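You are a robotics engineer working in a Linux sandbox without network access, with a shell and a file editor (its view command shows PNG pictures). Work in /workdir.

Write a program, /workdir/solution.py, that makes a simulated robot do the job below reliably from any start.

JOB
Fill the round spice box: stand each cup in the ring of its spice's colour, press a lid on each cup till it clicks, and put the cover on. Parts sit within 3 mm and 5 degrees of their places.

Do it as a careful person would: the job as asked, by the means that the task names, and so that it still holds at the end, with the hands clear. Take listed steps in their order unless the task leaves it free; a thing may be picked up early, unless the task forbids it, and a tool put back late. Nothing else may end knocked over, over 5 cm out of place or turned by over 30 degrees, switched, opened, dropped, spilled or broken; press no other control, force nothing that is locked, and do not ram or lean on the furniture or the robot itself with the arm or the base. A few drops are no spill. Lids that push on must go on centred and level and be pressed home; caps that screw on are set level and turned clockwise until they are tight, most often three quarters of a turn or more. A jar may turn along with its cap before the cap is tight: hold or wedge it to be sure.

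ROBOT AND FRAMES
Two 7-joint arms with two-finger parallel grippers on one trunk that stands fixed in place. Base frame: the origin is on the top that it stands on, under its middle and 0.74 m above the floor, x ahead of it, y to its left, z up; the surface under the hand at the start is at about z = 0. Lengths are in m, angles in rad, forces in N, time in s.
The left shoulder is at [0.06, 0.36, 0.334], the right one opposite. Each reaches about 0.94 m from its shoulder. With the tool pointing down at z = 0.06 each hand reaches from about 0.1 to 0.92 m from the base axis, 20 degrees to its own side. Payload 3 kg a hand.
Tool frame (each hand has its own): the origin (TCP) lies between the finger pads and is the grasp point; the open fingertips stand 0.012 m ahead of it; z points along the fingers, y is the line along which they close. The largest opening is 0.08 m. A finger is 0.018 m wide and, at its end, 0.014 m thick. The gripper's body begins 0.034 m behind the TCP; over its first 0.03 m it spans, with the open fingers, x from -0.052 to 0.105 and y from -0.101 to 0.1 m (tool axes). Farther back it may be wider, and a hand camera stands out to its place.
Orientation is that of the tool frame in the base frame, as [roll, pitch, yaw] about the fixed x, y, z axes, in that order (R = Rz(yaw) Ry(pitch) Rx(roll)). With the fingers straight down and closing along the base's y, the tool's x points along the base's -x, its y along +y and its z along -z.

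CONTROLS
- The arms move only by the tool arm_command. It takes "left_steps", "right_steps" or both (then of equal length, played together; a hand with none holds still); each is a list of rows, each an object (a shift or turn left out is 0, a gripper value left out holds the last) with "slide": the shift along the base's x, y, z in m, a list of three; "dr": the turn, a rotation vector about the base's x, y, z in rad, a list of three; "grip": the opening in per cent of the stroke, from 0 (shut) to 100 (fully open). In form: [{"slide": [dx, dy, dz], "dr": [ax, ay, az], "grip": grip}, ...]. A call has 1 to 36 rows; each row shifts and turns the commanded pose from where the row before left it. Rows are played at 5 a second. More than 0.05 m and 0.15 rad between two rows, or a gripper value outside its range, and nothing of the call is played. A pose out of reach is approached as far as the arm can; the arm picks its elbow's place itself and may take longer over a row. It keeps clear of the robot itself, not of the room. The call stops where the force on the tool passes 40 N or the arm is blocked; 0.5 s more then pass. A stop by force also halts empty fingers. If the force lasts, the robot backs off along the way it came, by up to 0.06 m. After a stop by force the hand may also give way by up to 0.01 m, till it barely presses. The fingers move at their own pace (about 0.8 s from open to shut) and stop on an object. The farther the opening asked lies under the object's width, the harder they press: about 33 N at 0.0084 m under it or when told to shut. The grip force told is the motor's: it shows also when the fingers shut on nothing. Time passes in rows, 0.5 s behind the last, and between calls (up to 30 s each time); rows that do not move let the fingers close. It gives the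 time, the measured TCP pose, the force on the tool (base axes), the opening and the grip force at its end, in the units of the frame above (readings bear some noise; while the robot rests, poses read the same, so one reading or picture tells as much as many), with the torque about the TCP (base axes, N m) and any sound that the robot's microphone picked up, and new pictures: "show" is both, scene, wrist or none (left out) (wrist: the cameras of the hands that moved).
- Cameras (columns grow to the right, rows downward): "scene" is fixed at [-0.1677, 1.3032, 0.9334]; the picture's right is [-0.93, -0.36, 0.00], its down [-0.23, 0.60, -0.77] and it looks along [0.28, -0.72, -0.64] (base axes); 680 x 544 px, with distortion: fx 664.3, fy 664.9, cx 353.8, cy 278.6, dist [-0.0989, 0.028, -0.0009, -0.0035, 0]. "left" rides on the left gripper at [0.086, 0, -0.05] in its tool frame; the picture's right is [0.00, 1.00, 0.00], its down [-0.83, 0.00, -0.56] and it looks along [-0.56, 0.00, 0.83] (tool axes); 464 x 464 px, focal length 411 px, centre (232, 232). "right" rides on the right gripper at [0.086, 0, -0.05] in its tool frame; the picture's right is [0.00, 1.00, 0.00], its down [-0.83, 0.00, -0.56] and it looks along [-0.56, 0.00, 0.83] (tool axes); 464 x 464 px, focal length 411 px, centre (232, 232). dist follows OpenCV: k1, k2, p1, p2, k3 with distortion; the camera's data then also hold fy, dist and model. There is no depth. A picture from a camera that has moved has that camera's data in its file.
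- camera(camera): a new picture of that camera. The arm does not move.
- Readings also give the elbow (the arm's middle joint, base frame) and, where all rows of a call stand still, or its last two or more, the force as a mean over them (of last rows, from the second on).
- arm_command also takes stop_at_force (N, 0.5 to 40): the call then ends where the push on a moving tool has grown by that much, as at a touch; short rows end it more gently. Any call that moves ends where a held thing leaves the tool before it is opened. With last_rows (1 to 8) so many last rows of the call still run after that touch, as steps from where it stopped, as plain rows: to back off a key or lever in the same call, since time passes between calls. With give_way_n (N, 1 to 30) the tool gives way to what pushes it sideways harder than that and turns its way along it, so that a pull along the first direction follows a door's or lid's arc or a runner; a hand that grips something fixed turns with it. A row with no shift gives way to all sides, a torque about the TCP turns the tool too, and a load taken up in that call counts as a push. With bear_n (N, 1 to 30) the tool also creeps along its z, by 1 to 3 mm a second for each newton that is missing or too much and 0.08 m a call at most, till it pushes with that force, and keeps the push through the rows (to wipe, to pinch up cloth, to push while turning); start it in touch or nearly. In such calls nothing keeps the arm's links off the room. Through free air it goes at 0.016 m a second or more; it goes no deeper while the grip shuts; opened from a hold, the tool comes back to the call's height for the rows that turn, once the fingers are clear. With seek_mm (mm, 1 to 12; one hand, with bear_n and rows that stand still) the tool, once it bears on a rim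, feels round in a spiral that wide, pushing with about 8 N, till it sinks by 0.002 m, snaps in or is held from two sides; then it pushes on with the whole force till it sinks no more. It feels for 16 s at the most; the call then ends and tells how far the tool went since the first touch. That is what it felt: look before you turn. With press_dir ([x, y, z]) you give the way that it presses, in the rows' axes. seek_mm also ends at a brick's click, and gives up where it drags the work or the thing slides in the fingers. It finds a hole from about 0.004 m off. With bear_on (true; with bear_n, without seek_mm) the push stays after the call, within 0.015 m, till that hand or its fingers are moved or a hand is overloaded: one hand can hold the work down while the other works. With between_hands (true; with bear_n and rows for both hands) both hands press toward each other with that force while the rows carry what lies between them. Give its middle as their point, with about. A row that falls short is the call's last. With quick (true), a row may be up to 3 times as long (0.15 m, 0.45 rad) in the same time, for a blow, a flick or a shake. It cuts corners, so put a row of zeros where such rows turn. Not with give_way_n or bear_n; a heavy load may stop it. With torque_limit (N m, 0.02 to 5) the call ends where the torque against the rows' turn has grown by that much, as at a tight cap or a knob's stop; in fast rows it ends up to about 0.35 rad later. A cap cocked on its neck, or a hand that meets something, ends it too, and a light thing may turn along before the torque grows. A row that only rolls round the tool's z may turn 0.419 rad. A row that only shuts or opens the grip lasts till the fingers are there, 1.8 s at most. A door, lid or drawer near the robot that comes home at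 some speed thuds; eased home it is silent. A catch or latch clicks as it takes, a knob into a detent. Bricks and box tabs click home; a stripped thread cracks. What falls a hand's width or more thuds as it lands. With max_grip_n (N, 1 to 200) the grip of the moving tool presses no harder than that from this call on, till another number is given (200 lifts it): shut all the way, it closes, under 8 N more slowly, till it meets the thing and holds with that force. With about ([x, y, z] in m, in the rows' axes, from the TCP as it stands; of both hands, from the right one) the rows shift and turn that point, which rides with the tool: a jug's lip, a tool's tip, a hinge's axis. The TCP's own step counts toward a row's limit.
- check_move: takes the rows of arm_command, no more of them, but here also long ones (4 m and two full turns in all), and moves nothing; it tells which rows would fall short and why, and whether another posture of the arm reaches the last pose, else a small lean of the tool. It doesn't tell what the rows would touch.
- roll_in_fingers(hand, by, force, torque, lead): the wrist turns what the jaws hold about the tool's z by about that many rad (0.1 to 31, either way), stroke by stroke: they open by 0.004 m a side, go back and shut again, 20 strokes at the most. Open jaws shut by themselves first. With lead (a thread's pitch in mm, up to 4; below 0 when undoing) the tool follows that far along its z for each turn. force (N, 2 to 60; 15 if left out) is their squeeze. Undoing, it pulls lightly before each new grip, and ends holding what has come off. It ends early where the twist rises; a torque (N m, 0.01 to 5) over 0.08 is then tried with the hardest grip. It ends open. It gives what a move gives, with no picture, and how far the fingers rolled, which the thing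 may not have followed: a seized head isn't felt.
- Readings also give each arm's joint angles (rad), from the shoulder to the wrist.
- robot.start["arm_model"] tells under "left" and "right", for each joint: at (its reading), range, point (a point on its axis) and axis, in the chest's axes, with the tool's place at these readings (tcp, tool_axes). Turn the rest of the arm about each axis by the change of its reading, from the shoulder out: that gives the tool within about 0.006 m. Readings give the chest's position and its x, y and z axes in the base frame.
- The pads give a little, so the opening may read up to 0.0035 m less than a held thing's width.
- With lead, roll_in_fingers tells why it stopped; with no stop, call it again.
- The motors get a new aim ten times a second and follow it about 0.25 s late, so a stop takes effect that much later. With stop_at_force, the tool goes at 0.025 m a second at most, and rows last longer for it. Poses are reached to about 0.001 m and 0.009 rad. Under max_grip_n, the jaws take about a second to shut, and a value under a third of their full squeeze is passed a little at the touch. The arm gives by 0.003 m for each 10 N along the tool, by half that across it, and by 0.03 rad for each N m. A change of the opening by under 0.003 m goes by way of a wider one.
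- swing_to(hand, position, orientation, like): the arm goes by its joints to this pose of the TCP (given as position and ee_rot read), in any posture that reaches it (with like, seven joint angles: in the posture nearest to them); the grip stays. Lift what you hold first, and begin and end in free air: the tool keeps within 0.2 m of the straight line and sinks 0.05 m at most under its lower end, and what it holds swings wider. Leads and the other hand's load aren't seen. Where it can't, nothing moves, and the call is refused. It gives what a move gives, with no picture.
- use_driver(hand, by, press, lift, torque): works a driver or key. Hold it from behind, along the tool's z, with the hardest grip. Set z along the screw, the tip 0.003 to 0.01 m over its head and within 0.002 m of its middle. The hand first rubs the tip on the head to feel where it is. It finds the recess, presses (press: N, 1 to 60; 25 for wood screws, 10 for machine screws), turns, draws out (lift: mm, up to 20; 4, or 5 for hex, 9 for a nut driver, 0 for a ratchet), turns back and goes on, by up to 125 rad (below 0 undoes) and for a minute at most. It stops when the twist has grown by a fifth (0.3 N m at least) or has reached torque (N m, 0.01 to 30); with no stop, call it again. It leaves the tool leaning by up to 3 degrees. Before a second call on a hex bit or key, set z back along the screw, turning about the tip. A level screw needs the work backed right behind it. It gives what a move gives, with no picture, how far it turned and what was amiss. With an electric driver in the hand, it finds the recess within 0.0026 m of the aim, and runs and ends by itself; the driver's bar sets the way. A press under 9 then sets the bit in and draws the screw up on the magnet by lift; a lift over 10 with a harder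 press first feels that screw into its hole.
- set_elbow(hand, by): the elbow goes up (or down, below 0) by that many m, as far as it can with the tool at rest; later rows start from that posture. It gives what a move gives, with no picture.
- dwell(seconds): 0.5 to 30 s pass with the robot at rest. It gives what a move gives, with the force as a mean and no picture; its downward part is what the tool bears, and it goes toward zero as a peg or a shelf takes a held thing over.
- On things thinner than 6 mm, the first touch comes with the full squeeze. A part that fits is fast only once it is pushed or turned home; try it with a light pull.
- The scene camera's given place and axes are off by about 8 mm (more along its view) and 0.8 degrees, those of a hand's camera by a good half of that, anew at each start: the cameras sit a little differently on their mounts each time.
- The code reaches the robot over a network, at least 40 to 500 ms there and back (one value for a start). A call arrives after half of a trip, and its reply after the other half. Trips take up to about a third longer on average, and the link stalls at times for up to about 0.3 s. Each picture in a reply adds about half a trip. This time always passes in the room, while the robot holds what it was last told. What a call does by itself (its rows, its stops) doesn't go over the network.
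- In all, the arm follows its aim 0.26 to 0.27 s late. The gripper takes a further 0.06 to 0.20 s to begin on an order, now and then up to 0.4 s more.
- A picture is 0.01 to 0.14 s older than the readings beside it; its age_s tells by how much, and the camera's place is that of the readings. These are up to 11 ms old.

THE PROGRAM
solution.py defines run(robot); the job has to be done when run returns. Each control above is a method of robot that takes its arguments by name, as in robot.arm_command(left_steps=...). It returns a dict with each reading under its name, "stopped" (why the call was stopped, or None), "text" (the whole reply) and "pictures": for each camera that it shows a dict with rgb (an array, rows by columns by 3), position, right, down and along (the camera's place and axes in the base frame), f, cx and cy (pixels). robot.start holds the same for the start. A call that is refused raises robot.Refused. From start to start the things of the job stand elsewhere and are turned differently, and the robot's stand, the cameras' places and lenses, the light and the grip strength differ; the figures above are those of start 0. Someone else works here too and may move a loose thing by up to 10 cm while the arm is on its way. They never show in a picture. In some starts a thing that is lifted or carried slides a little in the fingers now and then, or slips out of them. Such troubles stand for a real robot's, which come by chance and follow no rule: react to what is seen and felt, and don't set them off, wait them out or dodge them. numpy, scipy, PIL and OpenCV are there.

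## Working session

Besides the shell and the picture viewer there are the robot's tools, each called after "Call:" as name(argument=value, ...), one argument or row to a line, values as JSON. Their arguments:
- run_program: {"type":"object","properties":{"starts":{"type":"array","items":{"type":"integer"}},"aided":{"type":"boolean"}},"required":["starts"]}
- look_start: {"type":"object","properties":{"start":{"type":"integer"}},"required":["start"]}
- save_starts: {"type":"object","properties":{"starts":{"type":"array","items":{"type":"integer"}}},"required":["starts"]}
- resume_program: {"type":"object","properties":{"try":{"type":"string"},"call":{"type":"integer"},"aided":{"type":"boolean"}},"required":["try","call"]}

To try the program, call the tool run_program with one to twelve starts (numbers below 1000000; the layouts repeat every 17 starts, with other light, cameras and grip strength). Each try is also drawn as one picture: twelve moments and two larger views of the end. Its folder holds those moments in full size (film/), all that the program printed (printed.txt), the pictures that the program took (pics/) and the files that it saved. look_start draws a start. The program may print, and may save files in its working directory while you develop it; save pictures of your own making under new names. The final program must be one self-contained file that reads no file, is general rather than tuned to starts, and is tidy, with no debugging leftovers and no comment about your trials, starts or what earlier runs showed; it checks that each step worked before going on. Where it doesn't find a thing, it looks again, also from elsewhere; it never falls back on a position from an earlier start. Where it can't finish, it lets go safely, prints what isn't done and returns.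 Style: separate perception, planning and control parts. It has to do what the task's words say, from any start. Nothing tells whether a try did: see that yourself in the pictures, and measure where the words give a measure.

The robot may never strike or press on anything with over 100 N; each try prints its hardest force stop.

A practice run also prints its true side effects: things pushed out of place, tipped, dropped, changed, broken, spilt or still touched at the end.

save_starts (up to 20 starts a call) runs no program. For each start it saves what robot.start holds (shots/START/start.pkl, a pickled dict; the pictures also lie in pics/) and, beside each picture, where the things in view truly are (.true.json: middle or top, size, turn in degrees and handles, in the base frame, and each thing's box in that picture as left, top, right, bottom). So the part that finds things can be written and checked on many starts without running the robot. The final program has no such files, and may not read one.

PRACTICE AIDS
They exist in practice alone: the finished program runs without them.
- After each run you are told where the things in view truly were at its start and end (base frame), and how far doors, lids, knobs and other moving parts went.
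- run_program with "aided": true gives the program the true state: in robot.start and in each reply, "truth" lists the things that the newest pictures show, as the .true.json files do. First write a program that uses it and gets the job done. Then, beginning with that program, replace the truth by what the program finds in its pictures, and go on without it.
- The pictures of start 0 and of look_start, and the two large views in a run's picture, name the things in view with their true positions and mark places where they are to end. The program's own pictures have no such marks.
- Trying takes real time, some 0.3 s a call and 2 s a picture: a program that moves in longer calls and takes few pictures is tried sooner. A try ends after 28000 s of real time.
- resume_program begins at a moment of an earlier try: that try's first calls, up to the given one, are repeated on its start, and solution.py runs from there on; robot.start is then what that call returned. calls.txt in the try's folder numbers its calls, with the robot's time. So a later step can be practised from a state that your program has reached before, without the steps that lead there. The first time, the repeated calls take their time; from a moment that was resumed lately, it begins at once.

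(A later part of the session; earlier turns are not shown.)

Call:
run_program(
  starts=[20,25,27,30,31,32,33,34,35,36],
  aided=true,
)

```text
start 20: the program ran to its end; ended at 2341 s after 1054 calls; force stops 0; side effects: none; picture: runs/024_start20/film.png
truly, at the start (base frame, m): round spice box middle [0.339, 0.336, 0.018], turned -3.0 degrees; salt cup middle [0.283, -0.066, 0.02], turned -137.0 degrees; chilli cup middle [0.326, 0.045, 0.02], turned 156.0 degrees; cardamom cup middle [0.339, 0.161, 0.02], turned -91.0 degrees; pepper cup middle [0.189, -0.086, 0.02], turned -157.0 degrees; coriander cup middle [0.504, 0.264, 0.02], turned 130.0 degrees; cinnamon cup middle [0.404, 0.08, 0.02], turned -75.0 degrees; box cover middle [0.385, 0.597, 0.028], turned 91.0 degrees; cup lid middle [0.195, 0.048, 0.006], turned 48.0 degrees; cup lid middle [0.448, 0.168, 0.006], turned 71.0 degrees; cup lid middle [0.22, 0.509, 0.006], turned -138.0 degrees; cup lid middle [0.515, 0.395, 0.006], turned -86.0 degrees; cup lid middle [0.355, 0.755, 0.006], turned 8.0 degrees; cup lid middle [0.195, 0.639, 0.006], turned -169.0 degrees; cup lid middle [0.134, 0.738, 0.006], turned 61.0 degrees; leaflet middle [0.665, 0.329, 0.133], turned -90.0 degrees
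truly, at the end (base frame, m): round spice box middle [0.339, 0.336, 0.018], turned -3.0 degrees; salt cup middle [0.34, 0.336, 0.024], turned 166.0 degrees; turmeric cup middle [0.305, 0.282, 0.024], turned 170.0 degrees; chilli cup middle [0.369, 0.28, 0.024], turned -124.0 degrees; cardamom cup middle [0.403, 0.333, 0.024], turned 148.0 degrees; pepper cup middle [0.372, 0.389, 0.024], turned 20.0 degrees; coriander cup middle [0.31, 0.393, 0.024], turned -111.0 degrees; cinnamon cup middle [0.277, 0.339, 0.024], turned -131.0 degrees; box cover middle [0.339, 0.336, 0.054], turned -17.0 degrees; cup lid middle [0.403, 0.333, 0.043], turned -21.0 degrees; cup lid middle [0.369, 0.28, 0.043], turned 80.0 degrees; cup lid middle [0.372, 0.389, 0.043], turned -110.0 degrees; cup lid middle [0.34, 0.336, 0.043], turned -29.0 degrees; cup lid middle [0.31, 0.393, 0.043], turned -113.0 degrees; cup lid middle [0.277, 0.339, 0.043], turned 22.0 degrees; cup lid middle [0.305, 0.282, 0.043], turned -17.0 degrees
SHIFT cup
cardamom cup: the box has been moved
INJECT cup 4 still
cinnamon cup: it has left the fingers
SHIFT lid
INJECT lid 0 moving
lid: it has left the fingers
lid: the fingers met something on the way down
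lid: the box has been moved
Done.
real 4127 cpu 683

start 25: the program ran to its end; ended at 7438 s after 3068 calls; force stops 0; side effects: none; picture: runs/024_start25/film.png
truly, at the start (base frame, m): round spice box middle [0.335, -0.06, 0.018], turned -90.0 degrees; salt cup middle [0.249, -0.285, 0.02], turned 42.0 degrees; turmeric cup middle [0.197, -0.419, 0.02], turned -65.0 degrees; chilli cup middle [0.49, -0.182, 0.02], turned 9.0 degrees; cardamom cup middle [0.335, -0.303, 0.02], turned 102.0 degrees; pepper cup middle [0.466, -0.38, 0.02], turned 99.0 degrees; coriander cup middle [0.312, -0.209, 0.02], turned 85.0 degrees; cinnamon cup middle [0.476, -0.257, 0.02], turned 180.0 degrees; box cover middle [0.409, 0.194, 0.028], turned 86.0 degrees; cup lid middle [0.169, -0.23, 0.006], turned -15.0 degrees; cup lid middle [0.315, -0.433, 0.006], turned -49.0 degrees; cup lid middle [0.168, 0.133, 0.006], turned 113.0 degrees; cup lid middle [0.129, -0.085, 0.006], turned -69.0 degrees; cup lid middle [0.249, 0.388, 0.006], turned 11.0 degrees; cup lid middle [0.245, 0.293, 0.006], turned 100.0 degrees; cup lid middle [0.171, 0.27, 0.006], turned 11.0 degrees
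truly, at the end (base frame, m): round spice box middle [0.337, -0.059, 0.018], turned -90.0 degrees; salt cup middle [0.337, -0.06, 0.024], turned 43.0 degrees; turmeric cup middle [0.281, -0.027, 0.024], turned -88.0 degrees; chilli cup middle [0.281, -0.092, 0.024], turned 54.0 degrees; cardamom cup middle [0.337, -0.123, 0.024], turned 110.0 degrees; pepper cup middle [0.391, -0.091, 0.024], turned 32.0 degrees; coriander cup middle [0.392, -0.028, 0.024], turned 48.0 degrees; cinnamon cup middle [0.336, 0.005, 0.024], turned -128.0 degrees; box cover middle [0.409, 0.194, 0.028], turned 86.0 degrees; cup lid middle [0.392, -0.028, 0.043], turned 113.0 degrees; cup lid middle [0.507, -0.071, 0.006], turned 139.0 degrees; cup lid middle [0.336, 0.005, 0.043], turned 75.0 degrees; cup lid middle [0.281, -0.092, 0.043], turned -47.0 degrees; cup lid middle [0.337, -0.06, 0.043], turned 65.0 degrees; cup lid middle [0.337, -0.123, 0.043], turned -169.0 degrees; cup lid middle [0.281, -0.027, 0.043], turned 79.0 degrees
SHIFT cup
coriander cup: the box or the hold isn't as planned
INJECT cup 6 moving
pepper cup: it has left the fingers
SHIFT lid
lid: the box has been moved
lid: it has left the fingers
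INJECT lid 6 moving
lid: it has left the fingers
lid: the fingers met something on the way down
lid: the fingers met something on the way down
lid: the fingers met something on the way down
lid: the fingers met something on the way down
lid: the fingers met something on the way down
lid: the fingers met something on the way down
lid: the fingers met something on the way down
lid: the fingers met something on the way down
lid: the fingers met something on the way down
lid: the fingers met something on the way down
lid: the fingers met something on the way down
lid: the fingers met something on the way down
lid: the fingers met something on the way down
lid: the fingers met something on the way down
lid: the fingers met something on the way down
lid: the fingers met something on the way down
lid: the fingers met something on the way down
lid: the fingers met something on the way down
lid: the fingers met something on the way down
lid: the fingers met something on the way down
lid: the fingers met something on the way down
lid: the fingers met something on the way down
lid: the fingers met something on the way down
lid: the fingers met something on the way down
lid: the fingers met something on the way down
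lid: the fingers met something on the way down
lid: the fingers met something on the way down
lid: the fingers met something on the way down
lid: the fingers met something on the way down
lid: the fingers met something on the way down
Not fitted: the pepper lid, the cover.
real 12216 cpu 4724

start 27: the program ran to its end; ended at 3291 s after 1405 calls; force stops 0; side effects: none; picture: runs/024_start27/film.png
truly, at the start (base frame, m): round spice box middle [0.335, 0.04, 0.018], turned -90.0 degrees; salt cup middle [0.093, -0.143, 0.02], turned -38.0 degrees; turmeric cup middle [0.495, -0.066, 0.02], turned -49.0 degrees; chilli cup middle [0.4, -0.184, 0.02], turned -127.0 degrees; cardamom cup middle [0.391, -0.341, 0.02], turned 12.0 degrees; pepper cup middle [0.183, -0.121, 0.02], turned -81.0 degrees; coriander cup middle [0.208, -0.207, 0.02], turned 116.0 degrees; cinnamon cup middle [0.171, -0.018, 0.02], turned 106.0 degrees; box cover middle [0.406, 0.312, 0.028], turned 88.0 degrees; cup lid middle [0.497, 0.054, 0.006], turned 130.0 degrees; cup lid middle [0.545, -0.225, 0.006], turned 179.0 degrees; cup lid middle [0.095, 0.236, 0.006], turned 47.0 degrees; cup lid middle [0.148, 0.1, 0.006], turned -113.0 degrees; cup lid middle [0.21, 0.381, 0.006], turned -9.0 degrees; cup lid middle [0.163, 0.475, 0.006], turned -76.0 degrees; cup lid middle [0.187, 0.204, 0.006], turned 15.0 degrees
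truly, at the end (base frame, m): round spice box middle [0.335, 0.04, 0.018], turned -90.0 degrees; salt cup middle [0.335, 0.041, 0.024], turned 6.0 degrees; turmeric cup middle [0.28, 0.071, 0.024], turned -57.0 degrees; chilli cup middle [0.28, 0.008, 0.024], turned -52.0 degrees; cardamom cup middle [0.336, -0.023, 0.024], turned 21.0 degrees; pepper cup middle [0.389, 0.009, 0.024], turned -21.0 degrees; coriander cup middle [0.391, 0.071, 0.024], turned 143.0 degrees; cinnamon cup middle [0.335, 0.104, 0.024], turned 60.0 degrees; box cover middle [0.406, 0.312, 0.028], turned 88.0 degrees; cup lid middle [0.389, 0.009, 0.043], turned 154.0 degrees; cup lid middle [0.28, 0.071, 0.043], turned -122.0 degrees; cup lid middle [0.28, 0.008, 0.043], turned 93.0 degrees; cup lid middle [0.418, -0.223, 0.006], turned -135.0 degrees; cup lid middle [0.336, -0.023, 0.043], turned -41.0 degrees; cup lid middle [0.335, 0.104, 0.043], turned 148.0 degrees; cup lid middle [0.335, 0.041, 0.043], turned 0.0 degrees
SHIFT cup
pepper cup: the box or the hold isn't as planned
INJECT cup 6 still
coriander cup: it has left the fingers
lid: it has left the fingers
lid: it isn't where it was seen
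INJECT lid 3 moving
lid: it has left the fingers
lid: it didn't go home
lid: it didn't go home
lid: it didn't go home
lid: it didn't go home
lid: it didn't go home
lid: it didn't go home
lid: it isn't where it was seen
lid: it isn't where it was seen
lid: it isn't where it was seen
lid: it isn't where it was seen
lid: it isn't where it was seen
lid: it isn't where it was seen
lid: it isn't where it was seen
Not fitted: the coriander lid, the cover.
real 5811 cpu 1329

start 30: the program ran to its end; ended at 1949 s after 996 calls; force stops 0; side effects: none; picture: runs/024_start30/film.png
truly, at the start (base frame, m): round spice box middle [0.329, 0.454, 0.018], turned -91.0 degrees; salt cup middle [0.514, 0.031, 0.02], turned 152.0 degrees; turmeric cup middle [0.397, 0.252, 0.02], turned 90.0 degrees; chilli cup middle [0.531, 0.29, 0.02], turned 112.0 degrees; pepper cup middle [0.314, 0.283, 0.02], turned -68.0 degrees; coriander cup middle [0.529, 0.182, 0.02], turned 68.0 degrees; cinnamon cup middle [0.431, 0.034, 0.02], turned -125.0 degrees; box cover middle [0.4, 0.698, 0.028], turned 90.0 degrees; cup lid middle [0.378, 0.164, 0.006], turned -154.0 degrees; cup lid middle [0.291, 0.867, 0.006], turned -30.0 degrees; cup lid middle [0.2, 0.661, 0.006], turned 162.0 degrees; cup lid middle [0.093, 0.529, 0.006], turned 81.0 degrees; cup lid middle [0.174, 0.745, 0.006], turned -54.0 degrees; cup lid middle [0.029, 0.724, 0.006], turned -69.0 degrees; narrow sleeve middle [0.41, -0.08, 0.036], turned 90.0 degrees; burner plate middle [0.447, -0.205, 0.01], turned -90.0 degrees
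truly, at the end (base frame, m): round spice box middle [0.33, 0.453, 0.018], turned -91.0 degrees; salt cup middle [0.33, 0.452, 0.024], turned 180.0 degrees; turmeric cup middle [0.276, 0.487, 0.024], turned 132.0 degrees; chilli cup middle [0.274, 0.422, 0.024], turned -54.0 degrees; cardamom cup middle [0.329, 0.389, 0.024], turned -108.0 degrees; pepper cup middle [0.384, 0.421, 0.024], turned -9.0 degrees; coriander cup middle [0.387, 0.483, 0.024], turned 156.0 degrees; cinnamon cup middle [0.331, 0.516, 0.024], turned 55.0 degrees; box cover middle [0.33, 0.453, 0.054], turned 60.0 degrees; cup lid middle [0.329, 0.389, 0.043], turned -33.0 degrees; cup lid middle [0.33, 0.452, 0.043], turned -59.0 degrees; cup lid middle [0.276, 0.487, 0.043], turned -106.0 degrees; cup lid middle [0.387, 0.483, 0.043], turned -154.0 degrees; cup lid middle [0.384, 0.421, 0.043], turned -18.0 degrees; cup lid middle [0.331, 0.516, 0.043], turned -165.0 degrees; cup lid middle [0.274, 0.422, 0.043], turned -153.0 degrees
INJECT cup 3 still
coriander cup: it has left the fingers
coriander cup: there is no way on with it
coriander cup: there is no way on with it
coriander cup: there is no way on with it
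coriander cup: there is no way on with it
coriander cup: there is no way on with it
coriander cup: there is no way on with it
coriander cup: there is no way on with it
putting it aside: there is no way on with it
putting it aside: there is no way on with it
putting it aside: there is no way on with it
SHIFT cup
cinnamon cup: the box has been moved
INJECT lid 3 moving
lid: it has left the fingers
cover: it isn't where it was seen
SHIFT cover
cover: the box or the hold isn't as planned
Done.
real 3971 cpu 817

start 31: the program ran to its end; ended at 7883 s after 3353 calls; force stops 0; side effects: none; picture: runs/024_start31/film.png
truly, at the start (base frame, m): round spice box middle [0.359, 0.253, 0.018], turned -96.0 degrees; salt cup middle [0.175, -0.122, 0.02], turned -115.0 degrees; turmeric cup middle [0.18, -0.206, 0.02], turned 5.0 degrees; chilli cup middle [0.164, 0.086, 0.02], turned 25.0 degrees; cardamom cup middle [0.534, -0.046, 0.02], turned 93.0 degrees; pepper cup middle [0.098, 0.172, 0.02], turned -79.0 degrees; coriander cup middle [0.278, -0.143, 0.02], turned -48.0 degrees; cinnamon cup middle [0.507, 0.033, 0.02], turned -70.0 degrees; box cover middle [0.422, 0.509, 0.028], turned 86.0 degrees; cup lid middle [0.383, 0.031, 0.006], turned -11.0 degrees; cup lid middle [0.407, -0.11, 0.006], turned 169.0 degrees; cup lid middle [0.244, 0.467, 0.006], turned 119.0 degrees; cup lid middle [0.166, 0.272, 0.006], turned -2.0 degrees; cup lid middle [0.076, 0.5, 0.006], turned 57.0 degrees; cup lid middle [0.256, 0.675, 0.006], turned -36.0 degrees; cup lid middle [0.402, 0.677, 0.006], turned 134.0 degrees
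truly, at the end (base frame, m): round spice box middle [0.357, 0.253, 0.018], turned -96.0 degrees; salt cup middle [0.356, 0.253, 0.024], turned -1.0 degrees; turmeric cup middle [0.306, 0.291, 0.024], turned 21.0 degrees; chilli cup middle [0.299, 0.228, 0.024], turned 93.0 degrees; cardamom cup middle [0.35, 0.19, 0.024], turned 140.0 degrees; pepper cup middle [0.407, 0.216, 0.024], turned -63.0 degrees; coriander cup middle [0.414, 0.279, 0.024], turned -70.0 degrees; cinnamon cup middle [0.364, 0.317, 0.024], turned -33.0 degrees; box cover middle [0.422, 0.509, 0.028], turned 86.0 degrees; cup lid middle [0.356, 0.253, 0.043], turned 5.0 degrees; cup lid middle [0.545, -0.111, 0.006], turned -111.0 degrees; cup lid middle [0.414, 0.279, 0.043], turned 105.0 degrees; cup lid middle [0.407, 0.216, 0.043], turned 14.0 degrees; cup lid middle [0.364, 0.317, 0.043], turned -118.0 degrees; cup lid middle [0.306, 0.291, 0.043], turned -170.0 degrees; cup lid middle [0.299, 0.228, 0.043], turned 80.0 degrees
cinnamon cup: it has left the fingers
SHIFT cup
turmeric cup: the box or the hold isn't as planned
INJECT cup 5 moving
chilli cup: it has left the fingers
INJECT lid 1 moving
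lid: it has left the fingers
lid: it isn't where it was seen
lid: it isn't where it was seen
lid: it isn't where it was seen
lid: it isn't where it was seen
lid: it isn't where it was seen
lid: it isn't where it was seen
lid: it isn't where it was seen
lid: it isn't where it was seen
lid: it isn't where it was seen
lid: it isn't where it was seen
lid: it isn't where it was seen
lid: it isn't where it was seen
lid: it isn't where it was seen
lid: it isn't where it was seen
lid: it isn't where it was seen
lid: it isn't where it was seen
lid: it isn't where it was seen
lid: it isn't where it was seen
lid: it isn't where it was seen
lid: it isn't where it was seen
lid: it isn't where it was seen
SHIFT lid
lid: the box or the hold isn't as planned
lid: it has left the fingers
lid: none is found within reach
lid: none is found within reach
lid: none is found within reach
Not fitted: the cardamom lid, the cover.
real 12096 cpu 4229

start 32: the program ran to its end; ended at 1624 s after 842 calls; force stops 0; side effects: none; picture: runs/024_start32/film.png
truly, at the start (base frame, m): round spice box middle [0.327, -0.049, 0.018], turned -89.0 degrees; salt cup middle [0.397, -0.276, 0.02], turned -148.0 degrees; turmeric cup middle [0.302, -0.261, 0.02], turned 97.0 degrees; chilli cup middle [0.162, -0.138, 0.02], turned -9.0 degrees; cardamom cup middle [0.255, -0.372, 0.02], turned 8.0 degrees; pepper cup middle [0.488, -0.489, 0.02], turned 125.0 degrees; cinnamon cup middle [0.531, -0.327, 0.02], turned 71.0 degrees; box cover middle [0.404, 0.224, 0.028], turned 88.0 degrees; cup lid middle [0.41, -0.364, 0.006], turned -42.0 degrees; cup lid middle [0.381, -0.464, 0.006], turned 76.0 degrees; cup lid middle [0.186, -0.22, 0.006], turned -19.0 degrees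; cup lid middle [0.162, 0.25, 0.006], turned 65.0 degrees; cup lid middle [0.154, 0.144, 0.006], turned -46.0 degrees; cup lid middle [0.243, 0.299, 0.006], turned 72.0 degrees; leaflet middle [0.644, -0.033, 0.133], turned -90.0 degrees; narrow sleeve middle [0.41, -0.58, 0.036], turned 90.0 degrees
truly, at the end (base frame, m): round spice box middle [0.327, -0.049, 0.018], turned -89.0 degrees; salt cup middle [0.327, -0.05, 0.024], turned -148.0 degrees; turmeric cup middle [0.27, -0.018, 0.024], turned 135.0 degrees; chilli cup middle [0.272, -0.081, 0.024], turned -38.0 degrees; cardamom cup middle [0.327, -0.113, 0.024], turned -74.0 degrees; pepper cup middle [0.383, -0.08, 0.024], turned -167.0 degrees; coriander cup middle [0.382, -0.016, 0.024], turned -73.0 degrees; cinnamon cup middle [0.325, 0.015, 0.024], turned 124.0 degrees; box cover middle [0.326, -0.049, 0.054], turned 97.0 degrees; cup lid middle [0.327, -0.05, 0.043], turned 26.0 degrees; cup lid middle [0.27, -0.018, 0.043], turned 69.0 degrees; cup lid middle [0.382, -0.016, 0.043], turned -152.0 degrees; cup lid middle [0.325, 0.015, 0.043], turned -94.0 degrees; cup lid middle [0.327, -0.113, 0.043], turned -80.0 degrees; cup lid middle [0.272, -0.081, 0.043], turned -93.0 degrees; cup lid middle [0.383, -0.08, 0.043], turned 80.0 degrees
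SHIFT cup
chilli cup: the box has been moved
INJECT cup 3 low
cardamom cup: it has left the fingers
cardamom cup: it has left the fingers
lid: it has left the fingers
SHIFT lid
lid: the box has been moved
INJECT lid 6 low
lid: it has left the fingers
Done.
real 3130 cpu 474

start 33: the program ran to its end; ended at 1453 s after 758 calls; force stops 0; side effects: none; picture: runs/024_start33/film.png
truly, at the start (base frame, m): round spice box middle [0.323, 0.035, 0.018], turned -85.0 degrees; salt cup middle [0.5, -0.203, 0.02], turned 89.0 degrees; turmeric cup middle [0.426, -0.249, 0.02], turned -76.0 degrees; chilli cup middle [0.163, -0.147, 0.02], turned 93.0 degrees; cardamom cup middle [0.265, -0.304, 0.02], turned -153.0 degrees; pepper cup middle [0.337, -0.189, 0.02], turned 110.0 degrees; coriander cup middle [0.559, -0.346, 0.02], turned -149.0 degrees; cinnamon cup middle [0.513, 0.027, 0.02], turned -143.0 degrees; box cover middle [0.372, 0.302, 0.028], turned 97.0 degrees; cup lid middle [0.424, -0.164, 0.006], turned 122.0 degrees; cup lid middle [0.443, -0.361, 0.006], turned -40.0 degrees; cup lid middle [0.107, 0.077, 0.006], turned 170.0 degrees; cup lid middle [0.093, 0.155, 0.006], turned 113.0 degrees; cup lid middle [0.199, 0.45, 0.006], turned -44.0 degrees; cup lid middle [0.197, 0.285, 0.006], turned 91.0 degrees; cup lid middle [0.298, 0.489, 0.006], turned -11.0 degrees
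truly, at the end (base frame, m): round spice box middle [0.324, 0.037, 0.018], turned -85.0 degrees; salt cup middle [0.323, 0.036, 0.024], turned 140.0 degrees; turmeric cup middle [0.265, 0.064, 0.024], turned -26.0 degrees; chilli cup middle [0.271, 0.0, 0.024], turned 99.0 degrees; cardamom cup middle [0.328, -0.026, 0.024], turned -118.0 degrees; pepper cup middle [0.381, 0.01, 0.024], turned 130.0 degrees; coriander cup middle [0.376, 0.074, 0.024], turned -39.0 degrees; cinnamon cup middle [0.318, 0.101, 0.024], turned -49.0 degrees; box cover middle [0.323, 0.037, 0.054], turned 135.0 degrees; cup lid middle [0.323, 0.036, 0.043], turned 142.0 degrees; cup lid middle [0.376, 0.074, 0.043], turned 32.0 degrees; cup lid middle [0.328, -0.026, 0.043], turned -178.0 degrees; cup lid middle [0.381, 0.009, 0.044], turned 65.0 degrees; cup lid middle [0.271, 0.0, 0.043], turned 88.0 degrees; cup lid middle [0.318, 0.101, 0.043], turned 111.0 degrees; cup lid middle [0.265, 0.064, 0.043], turned -73.0 degrees
INJECT cup 2 moving
pepper cup: it has left the fingers
SHIFT cup
cinnamon cup: the box has been moved
INJECT lid 2 still
lid: it has left the fingers
SHIFT cover
cover: the box has been moved
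Done.
real 2760 cpu 512

start 34: the program ran to its end; ended at 1783 s after 960 calls; force stops 0; side effects: none; picture: runs/024_start34/film.png
truly, at the start (base frame, m): round spice box middle [0.335, 0.34, 0.018], turned -90.0 degrees; salt cup middle [0.402, -0.059, 0.02], turned -122.0 degrees; turmeric cup middle [0.238, 0.15, 0.02], turned -154.0 degrees; chilli cup middle [0.33, 0.177, 0.02], turned -74.0 degrees; cardamom cup middle [0.097, 0.095, 0.02], turned 95.0 degrees; pepper cup middle [0.23, -0.073, 0.02], turned -6.0 degrees; coriander cup middle [0.319, -0.027, 0.02], turned 123.0 degrees; cinnamon cup middle [0.432, 0.102, 0.02], turned 0.0 degrees; box cover middle [0.4, 0.626, 0.028], turned 95.0 degrees; cup lid middle [0.3, 0.07, 0.006], turned 165.0 degrees; cup lid middle [0.507, 0.37, 0.006], turned -169.0 degrees; cup lid middle [0.229, 0.524, 0.006], turned 75.0 degrees; cup lid middle [0.098, 0.703, 0.006], turned 14.0 degrees; cup lid middle [0.153, 0.452, 0.006], turned 169.0 degrees; cup lid middle [0.214, 0.687, 0.006], turned -34.0 degrees; leaflet middle [0.656, 0.355, 0.133], turned -91.0 degrees
truly, at the end (base frame, m): round spice box middle [0.316, 0.311, 0.018], turned -87.0 degrees; salt cup middle [0.316, 0.311, 0.024], turned 159.0 degrees; turmeric cup middle [0.259, 0.339, 0.024], turned 132.0 degrees; chilli cup middle [0.262, 0.277, 0.024], turned -120.0 degrees; cardamom cup middle [0.319, 0.248, 0.024], turned -31.0 degrees; pepper cup middle [0.373, 0.283, 0.024], turned -76.0 degrees; coriander cup middle [0.369, 0.346, 0.024], turned -135.0 degrees; cinnamon cup middle [0.312, 0.374, 0.024], turned 26.0 degrees; box cover middle [0.316, 0.311, 0.054], turned 76.0 degrees; cup lid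 middle [0.259, 0.339, 0.043], turned -151.0 degrees; cup lid middle [0.316, 0.311, 0.043], turned 169.0 degrees; cup lid middle [0.319, 0.248, 0.043], turned -160.0 degrees; cup lid middle [0.373, 0.283, 0.043], turned -4.0 degrees; cup lid middle [0.262, 0.277, 0.043], turned -38.0 degrees; cup lid middle [0.369, 0.346, 0.043], turned 44.0 degrees; cup lid middle [0.312, 0.374, 0.043], turned -158.0 degrees
SHIFT cup
salt cup: the box or the hold isn't as planned
coriander cup: it has left the fingers
INJECT cup 4 moving
cinnamon cup: it has left the fingers
SHIFT lid
lid: the box or the hold isn't as planned
INJECT lid 6 moving
lid: it has left the fingers
lid: the box or the hold isn't as planned
cover: the box or the hold isn't as planned
Done.
real 3269 cpu 522

start 35: the program ran to its end; ended at 2246 s after 1014 calls; force stops 0; side effects: none; picture: runs/024_start35/film.png
truly, at the start (base frame, m): round spice box middle [0.334, 0.009, 0.018], turned -92.0 degrees; salt cup middle [0.285, -0.212, 0.02], turned -39.0 degrees; turmeric cup middle [0.235, -0.377, 0.02], turned 62.0 degrees; chilli cup middle [0.121, -0.244, 0.02], turned 61.0 degrees; cardamom cup middle [0.495, -0.046, 0.02], turned -175.0 degrees; pepper cup middle [0.126, -0.065, 0.02], turned -103.0 degrees; coriander cup middle [0.513, 0.087, 0.02], turned -146.0 degrees; cinnamon cup middle [0.515, -0.17, 0.02], turned -116.0 degrees; box cover middle [0.426, 0.269, 0.028], turned 89.0 degrees; cup lid middle [0.206, -0.213, 0.006], turned -169.0 degrees; cup lid middle [0.453, -0.273, 0.006], turned 86.0 degrees; cup lid middle [0.234, 0.365, 0.006], turned -11.0 degrees; cup lid middle [0.121, 0.077, 0.006], turned 10.0 degrees; cup lid middle [0.247, 0.269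, 0.006], turned 180.0 degrees; cup lid middle [0.326, 0.458, 0.006], turned -128.0 degrees; cup lid middle [0.037, 0.156, 0.006], turned -89.0 degrees
truly, at the end (base frame, m): round spice box middle [0.335, 0.01, 0.018], turned -92.0 degrees; salt cup middle [0.336, 0.074, 0.024], turned -87.0 degrees; turmeric cup middle [0.281, 0.044, 0.024], turned -81.0 degrees; chilli cup middle [0.278, -0.02, 0.024], turned 96.0 degrees; cardamom cup middle [0.334, -0.054, 0.024], turned 112.0 degrees; pepper cup middle [0.39, -0.023, 0.024], turned -61.0 degrees; coriander cup middle [0.392, 0.04, 0.024], turned -131.0 degrees; cinnamon cup middle [0.325, 0.166, 0.02], turned -62.0 degrees; box cover middle [0.426, 0.269, 0.028], turned 89.0 degrees; cup lid middle [0.392, 0.04, 0.043], turned -110.0 degrees; cup lid middle [0.336, 0.074, 0.043], turned 94.0 degrees; cup lid middle [0.281, 0.044, 0.043], turned 55.0 degrees; cup lid middle [0.278, -0.02, 0.043], turned 62.0 degrees; cup lid middle [0.334, -0.054, 0.043], turned 151.0 degrees; cup lid middle [0.39, -0.023, 0.043], turned 161.0 degrees; cup lid middle [0.3, -0.18, 0.006], turned 153.0 degrees
SHIFT cup
INJECT cup 1 moving
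cinnamon cup: it has left the fingers
cinnamon cup: the spot for it isn't free
cinnamon cup: the box has been moved
coriander cup: it isn't where it was seen
INJECT lid 0 moving
lid: it has left the fingers
lid: it didn't go home
lid: it didn't go home
SHIFT lid
lid: the box has been moved
lid: the box or the hold isn't as planned
lid: it didn't go home
lid: it didn't go home
lid: it didn't go home
lid: it didn't go home
lid: it didn't go home
lid: it didn't go home
Not fitted: the salt lid, the cover.
real 4223 cpu 567

start 36: the program ran to its end; ended at 1478 s after 765 calls; force stops 0; side effects: none; picture: runs/024_start36/film.png
truly, at the start (base frame, m): round spice box middle [0.367, -0.062, 0.018], turned -86.0 degrees; salt cup middle [0.377, -0.319, 0.02], turned 112.0 degrees; turmeric cup middle [0.304, -0.473, 0.02], turned -118.0 degrees; chilli cup middle [0.253, -0.227, 0.02], turned -108.0 degrees; cardamom cup middle [0.46, -0.225, 0.02], turned 55.0 degrees; pepper cup middle [0.163, -0.163, 0.02], turned 45.0 degrees; coriander cup middle [0.281, -0.343, 0.02], turned 4.0 degrees; cinnamon cup middle [0.474, -0.432, 0.02], turned 141.0 degrees; box cover middle [0.41, 0.195, 0.028], turned 84.0 degrees; cup lid middle [0.355, -0.229, 0.006], turned 24.0 degrees; cup lid middle [0.202, 0.061, 0.006], turned 115.0 degrees; cup lid middle [0.198, -0.022, 0.006], turned -145.0 degrees; cup lid middle [0.471, 0.355, 0.006], turned 178.0 degrees; cup lid middle [0.051, 0.148, 0.006], turned 49.0 degrees; cup lid middle [0.148, 0.264, 0.006], turned 161.0 degrees; leaflet middle [0.651, -0.034, 0.133], turned -91.0 degrees
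truly, at the end (base frame, m): round spice box middle [0.367, -0.062, 0.018], turned -86.0 degrees; salt cup middle [0.367, -0.061, 0.024], turned 125.0 degrees; turmeric cup middle [0.311, -0.033, 0.024], turned 133.0 degrees; chilli cup middle [0.314, -0.096, 0.024], turned -112.0 degrees; cardamom cup middle [0.371, -0.124, 0.024], turned -17.0 degrees; pepper cup middle [0.424, -0.089, 0.024], turned 116.0 degrees; coriander cup middle [0.419, -0.026, 0.024], turned -3.0 degrees; cinnamon cup middle [0.363, 0.002, 0.024], turned -133.0 degrees; box cover middle [0.366, -0.062, 0.054], turned 58.0 degrees; cup lid middle [0.371, -0.124, 0.043], turned 66.0 degrees; cup lid middle [0.314, -0.096, 0.043], turned -19.0 degrees; cup lid middle [0.419, -0.026, 0.043], turned 104.0 degrees; cup lid middle [0.367, -0.061, 0.043], turned -133.0 degrees; cup lid middle [0.424, -0.089, 0.043], turned -126.0 degrees; cup lid middle [0.311, -0.033, 0.043], turned 38.0 degrees; cup lid middle [0.363, 0.002, 0.043], turned 124.0 degrees
INJECT cup 3 low
coriander cup: it has left the fingers
SHIFT cup
cinnamon cup: the box or the hold isn't as planned
SHIFT lid
lid: the box has been moved
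INJECT lid 4 moving
lid: it has left the fingers
Done.
real 3098 cpu 528
```

```bash
cd /workdir; f(){ grep -n -A$3 -m1 "$2" runs/024_start$1/notes.txt | grep -v "at grasp\|new spots" | cut -c1-$4; }; echo == 25; f 25 "^INJECT lid" 22 210; tail -12 runs/024_start25/notes.txt | cut -c1-210; echo == 31;  f 31 "^INJECT lid" 18 210
```

```text
== 25
223:INJECT lid 6 moving
224-lid: it has left the fingers
225-  1180.7 #644 p129 looked
227-  1265.3 #694 p144 fallen?  lid(0.392,-0.094 t0.3) [ 0.39 -0.09  0.04] [-0.11  0.01  0.99] 0.2636715678908826
228-  1303.5 #701 p146 fallen?  lid(0.746,-0.507 t0.4) [ 0.75 -0.51  0.03] [0.79 0.01 0.62] 0.40599737402220065
229-  1349.4 #716 p150 fallen?  lid(0.507,-0.071 t0.6) [ 0.51 -0.07  0.01] [-0.01 -0.03 -1.  ] 0.553171284772053
230-  1349.4 #716 p150 truth [([0.392, -0.028, 0.043], 0), ([0.507, -0.071, 0.006], 180), ([0.336, 0.005, 0.043], 0), ([0.281, -0.092, 0.043], 0), ([0.337, -0.06, 0.043], 0), ([0.336, -0.123, 0.043], 0), ([0.28
231-  1349.4 #716 p150 take  lid(0.507,-0.071 t99.0) [right lean -0.45 yaw 0.52 at [0.507, -0.071, -0.0] c1.5 m0.19] [right lean 0.80 yaw 1.83 at [0.46, -0.22, 0.0] c0.3 m0.65]
232-lid: the fingers met something on the way down
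233-  1401.3 #727 p151 looked
235-  1489.2 #776 p166 fallen?  lid(0.250,-0.088 t0.3) [ 0.24 -0.09  0.03] [-0.93 -0.27  0.25] 0.34210235987211174
236-  1529.8 #784 p168 fallen?  lid(0.744,-0.496 t0.4) [ 0.75 -0.5   0.03] [ 0.79 -0.    0.62] 0.41239407494645386
237-  1582.2 #799 p172 fallen?  lid(0.506,-0.071 t0.5) [ 0.51 -0.07  0.01] [-0.   -0.02 -1.  ] 0.5486654437649268
238-  1582.2 #799 p172 truth [([0.392, -0.028, 0.043], 0), ([0.507, -0.071, 0.006], 180), ([0.336, 0.005, 0.043], 0), ([0.281, -0.092, 0.043], 0), ([0.337, -0.06, 0.043], 0), ([0.336, -0.123, 0.043], 0), ([0.28
239-  1582.2 #799 p172 take  lid(0.506,-0.071 t99.0) [right lean -0.45 yaw 0.52 at [0.506, -0.071, 0.0] c1.3 m0.19] [right lean 0.80 yaw 1.83 at [0.46, -0.22, 0.0] c0.3 m0.65]
240-lid: the fingers met something on the way down
241-  1633.1 #810 p173 looked
243-  1718.8 #859 p188 fallen?  lid(0.507,-0.071 t0.4) [ 0.51 -0.07  0.01] [ 0.   -0.01 -1.  ] 0.359256896825246
244-  1758.2 #866 p190 fallen?  lid(0.746,-0.492 t0.4) [ 0.75 -0.49  0.03] [0.79 0.   0.62] 0.43114831989999336
245-  1808.2 #880 p194 fallen?  lid(0.506,-0.071 t0.5) [ 0.51 -0.07  0.01] [-0.01 -0.04 -1.  ] 0.5475541466024352
  7168.0 #2975 p751 take  lid(0.507,-0.071 t99.0) [right lean -0.45 yaw 0.52 at [0.507, -0.071, -0.0] c1.5 m0.19] [right lean 0.80 yaw 1.83 at [0.46, -0.22, 0.0] c0.3 m0.65]
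lid: the fingers met something on the way down
  7218.7 #2986 p752 looked
  7264.4 #3023 p763 new spots [ 0.7  -0.52  0.  ] [ 0.5  -0.07  0.  ]
  7303.2 #3035 p767 fallen?  lid(0.507,-0.071 t0.4) [ 0.51 -0.07  0.01] [-0.04  0.   -1.  ] 0.3533566227760958
  7341.6 #3042 p769 fallen?  lid(0.746,-0.496 t0.4) [ 0.75 -0.5   0.03] [ 0.79 -0.    0.62] 0.43023989769016446
  7386.4 #3056 p773 fallen?  lid(0.507,-0.071 t0.5) [ 0.51 -0.07  0.01] [ 0.   -0.03 -1.  ] 0.5473000176867504
  7386.4 #3056 p773 truth [([0.392, -0.028, 0.043], 0), ([0.507, -0.071, 0.006], 180), ([0.336, 0.005, 0.043], 0), ([0.281, -0.092, 0.043], 0), ([0.337, -0.06, 0.043], 0), ([0.337, -0.123, 0.043], 0), ([0.281, 
  7386.4 #3056 p773 take  lid(0.507,-0.071 t99.0) [right lean -0.45 yaw 0.52 at [0.507, -0.071, 0.001] c1.2 m0.20] [right lean 0.80 yaw 1.83 at [0.46, -0.22, 0.0] c0.3 m0.65]
lid: the fingers met something on the way down
Not fitted: the pepper lid, the cover.
real 12216 cpu 4724
== 31
164:INJECT lid 1 moving
165-lid: it has left the fingers
166-  1460.2 #676 p142 looked
168-  1560.4 #729 p157 fallen?  lid(0.300,0.228 t0.4) [0.3  0.23 0.04] [0.06 0.14 0.99] 0.36095101949324543
169-  1605.1 #736 p158 truth [([0.356, 0.252, 0.043], 0), ([0.472, 0.104, 0.006], 180)] box [0.36 0.25 0.  ]
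170-  1605.1 #736 p158 take  lid(0.165,0.274 t15.7) [right lean -0.45 yaw 2.23 at [0.165, 0.274, 0.0] c1.0 m0.72] [right lean -0.45 yaw 8.79 at [0.408, 0.215, 0.037] c2.0 m0.89]
171-  1616.3 #741 p159 place fix(0.1658,0.2725 s0.75 v1.00) [ 0.87 -1.03  0.  ]
172-  1620.8 #744 p160 place fix(0.1659,0.2724 s0.74 v1.00) [ 0.06 -0.06  0.  ]
174-  1627.5 #748 p160 closed 0.049
175-  1632.7 #752 p161 held [0. 0. 0.] 0.0 0.71
176-  1632.7 #752 p161 seat fix(0.4078,0.2158 s0.69 v0.92) [0.09 0.63 0.  ]
177-  1632.7 #752 p161 box [0.21 0.9  0.  ]
178-  1641.5 #756 p161 entry [-0.88  0.69 11.98]
179-  1644.3 #757 p161 pushed [-0.73  0.09  0.09] 1 [ 0.8 -0.6  0.5] True
180-  1652.3 #762 p162 seated fix(0.4068,0.2160 s0.71 v1.00) [-0.86  0.79  0.  ] 0.26
181-  1652.3 #762 p162 take  lid(0.242,0.467 t15.1) [left lean 0.45 yaw 0.79 at [0.242, 0.467, 0.0] c1.1 m0.20] [left lean 0.45 yaw 6.82 at [0.414, 0.279, 0.037] c2.0 m0.47]
182-  1680.1 #775 p163 place fix(0.2445,0.4679 s0.56 v1.00) [2.32 0.51 0.  ]
```

```bash
cd /workdir; ls; wc -l dev/src/*.py; cat dev/build.sh; cat dev/x.py; cat dev/e3.py; cat dev/e6.py
```

```text
__pycache__
dev
pics
runs
shots
solution.py
start0
   353 dev/src/a_model.py
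   124 dev/src/b_see.py
   175 dev/src/c_find.py
   397 dev/src/d_measure.py
   381 dev/src/e_plan.py
    90 dev/src/f_ctl.py
   460 dev/src/g_job.py
  1980 total
#!/bin/bash
# usage: build.sh [extra files]; concatenates the sources into solution.py
cd /workdir; cat dev/src/*.py "$@" > solution.py; python3 -m py_compile solution.py && wc -l solution.py


# ---- development only
import pickle, time, traceback
np.set_printoptions(precision=2, suppress=True, linewidth=200)
_SPY = {}
def _fmt(a):
    if isinstance(a, Fix): return f"fix({a.foot[0]:.4f},{a.foot[1]:.4f} s{a.score:.2f} v{a.shown:.2f})"
    if isinstance(a, Part): return f"{a.spice} {a.kind}({a.foot[0]:.3f},{a.foot[1]:.3f} t{a.trust:.1f})"
    if isinstance(a, Stance): return f"[{a.grip.hand} lean {a.grip.lean:.2f} yaw {a.yaw:.2f} at {a.foot.round(3).tolist()} c{a.cost:.1f} m{joint_margin(a.low).min():.2f}]"
    return str(a)
def note(*a):
    s = _SPY.get('s'); _print(f"  {s.t:6.1f} #{s.n} p{len(s.pics)-1}" if s else '', *map(_fmt, a), file=_LOG, flush=True)
_LOG, _print = open('notes.txt', 'w'), print
def print(*a): _print(*a); _print(*a, file=_LOG, flush=True)
class Spy:
    def __init__(s, robot):
        s.r, s.start, s.Refused, s.t, s.n, s.pics, s.log, s.truth = robot, robot.start, robot.Refused, 0, 0, [], [], None
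    def __getattr__(s, name):
        def call(**k):
            try: r = getattr(s.r, name)(**k)
            except s.Refused as e: note('REFUSED', name, str(e)[:200], k, _SPY['job'].arms.joints('left').tolist(), _SPY['job'].arms.joints('right').tolist()); raise
            s.n += 1; s.t = r.get('time_s', s.t)
            if r.get('stopped') and 'as much as was asked' not in r['stopped']: note('STOPPED', name, r['stopped'][:200])
            if r.get('heard') and r['heard'] != 'snap': note('HEARD', r['heard'])
            s.log.append((name, k, {a: b for a, b in r.items() if a not in ('pictures', 'text')}))
            if name == 'camera':
                job = _SPY['job']; h = k['camera']; pic = dict(r['pictures'][h]); pic['rgb'] = cv2.imencode('.png', pic['rgb'])[1]
                import copy
                s.pics.append(dict(hand=h, pic=pic, tool=job.arms.pose(h), opening=job.arms.opening(h), corr=job.arms.corrections[h], truth=r.get('truth'), n=s.n,
                                   box=job.scene.box and copy.deepcopy(vars(job.scene.box)), parts=[dict(vars(p)) for p in job.scene.parts], load=job.load and dict(vars(job.load))))
            return r
        return call
_run = run
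_Job = Job
class Job(_Job):
    def __init__(self, robot):
        super().__init__(robot); _SPY['job'] = self
    def calibrate_cameras(self):
        ok = super().calibrate_cameras(); note('calibrated', ok, {h: c * 1e3 for h, c in self.arms.corrections.items()}, self.scene.box.centre * 1e3, np.degrees(self.scene.box.yaw), self.scene.box.spices); return ok
    def read_survey(self, views):
        super().read_survey(views); note('survey', len(views), *self.scene.parts)
def run(robot):
    s = _SPY['s'] = Spy(robot); t0 = time.time()
    try: _run(s)
    except Exception: traceback.print_exc(file=__import__('sys').stdout)
    finally:
        pickle.dump(dict(pics=s.pics, log=s.log), open('spy.pkl', 'wb'))
        print('real', round(time.time() - t0), 'cpu', round(time.process_time()))

import zlib
_seat = Job.seat
def _dropping_seat(self, stance, ring):
    if not hasattr(self, 'rng'):
        self.rng = np.random.default_rng(zlib.crc32(self.arms.robot.start['pictures']['scene']['rgb'].tobytes()))
        self.todo = {('cup', int(r)) for r in self.rng.choice(7, 1, False)} | {('lid', int(r)) for r in self.rng.choice(7, 2, False)[:1]}
    kind, hand, RNG = self.load.kind, self.load.hand, self.rng
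    if (kind, ring) not in self.todo: return _seat(self, stance, ring)
    self.todo.remove((kind, ring)); g = float(100 * open_to_release(self.load) / FULL_OPENING); d = heading(RNG.uniform(0, 6.3))
    mode = RNG.choice(['cocked', 'cocked', 'off'] if kind == 'cover' else ['still', 'moving', 'moving', 'low'])
    if mode == 'still': self.arms.rows(hand, [{'grip': g}])
    elif mode == 'moving':
        self.arms.slide(hand, [self.arms.pose(hand)[0] - 0.06 * d])
        self.arms.rows(hand, [{'slide': (0.02 * d).tolist(), 'grip': g}] + [{'slide': (0.02 * d).tolist()}] * 2)
    else:
        off = {'low': 0.01, 'cocked': RNG.uniform(0.004, 0.008), 'off': RNG.uniform(0.02, 0.15)}[mode]
        self.arms.slide(hand, [self.arms.pose(hand)[0] + off * d - (0.045 if mode != 'cocked' else 0.058) * UP]); self.arms.rows(hand, [{'grip': g}])
        self.arms.slide(hand, [self.arms.pose(hand)[0] + 0.05 * UP])
    self.arms.call(self.arms.robot.dwell, seconds=1.0); self.arms.set_opening(hand, 0)
    note('INJECT', kind, ring, mode); print('INJECT', kind, ring, mode)
    self.check_load()
Job.seat = _dropping_seat
_lff = Job.look_for_fallen
def _lff2(self, kind, spice, spots):
    _lff(self, kind, spice, spots)
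    T = {str(t['centre']): t for p in _SPY['s'].pics[-4:] for t in p['truth'] or [] if t['name'].endswith(kind) and spice in t['name']}
    note('truth', [(t['centre'], t['tilt']) for t in T.values() if kind != 'lid' or t['tilt'] > 1 or t['centre'][2] > 0.01][:8], 'box', self.scene.box.centre)
Job.look_for_fallen = _lff2

_pick = Job.pick_up
def _shifting_pick(self, kind, spice, ring):
    put = _pick(self, kind, spice, ring)
    if not hasattr(self, 'rng2'):
        self.rng2 = np.random.default_rng(1 + zlib.crc32(self.arms.robot.start['pictures']['scene']['rgb'].tobytes()))
        self.shifts = {('cup', int(self.rng2.integers(7))), ('lid', int(self.rng2.integers(7))) if self.rng2.random() < .6 else ('cover', 0)}
    if (kind, ring) in self.shifts and put.on_box:
        self.shifts.remove((kind, ring)); box = self.scene.box
        for _ in range(30):
            self.scene.box = replace(box, centre=box.centre + self.rng2.uniform(.05, .1) * heading(self.rng2.uniform(0, 6.3)), yaw=box.yaw + self.rng2.uniform(-.3, .3))
            if cylinder_distance(self.scene.box.centre[None], self.scene.part_cylinders() + list(STAND))[0] < BOX_RADIUS - .01: continue
            new = next(self.planner.to_seat(self.load, self.scene, ring, self.arms.joints(self.load.hand)), None)
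            if new: note('SHIFT', kind, ring, self.scene.box.centre - box.centre); print('SHIFT', kind); return new
        self.scene.box = box
    return put
Job.pick_up = _shifting_pick
```

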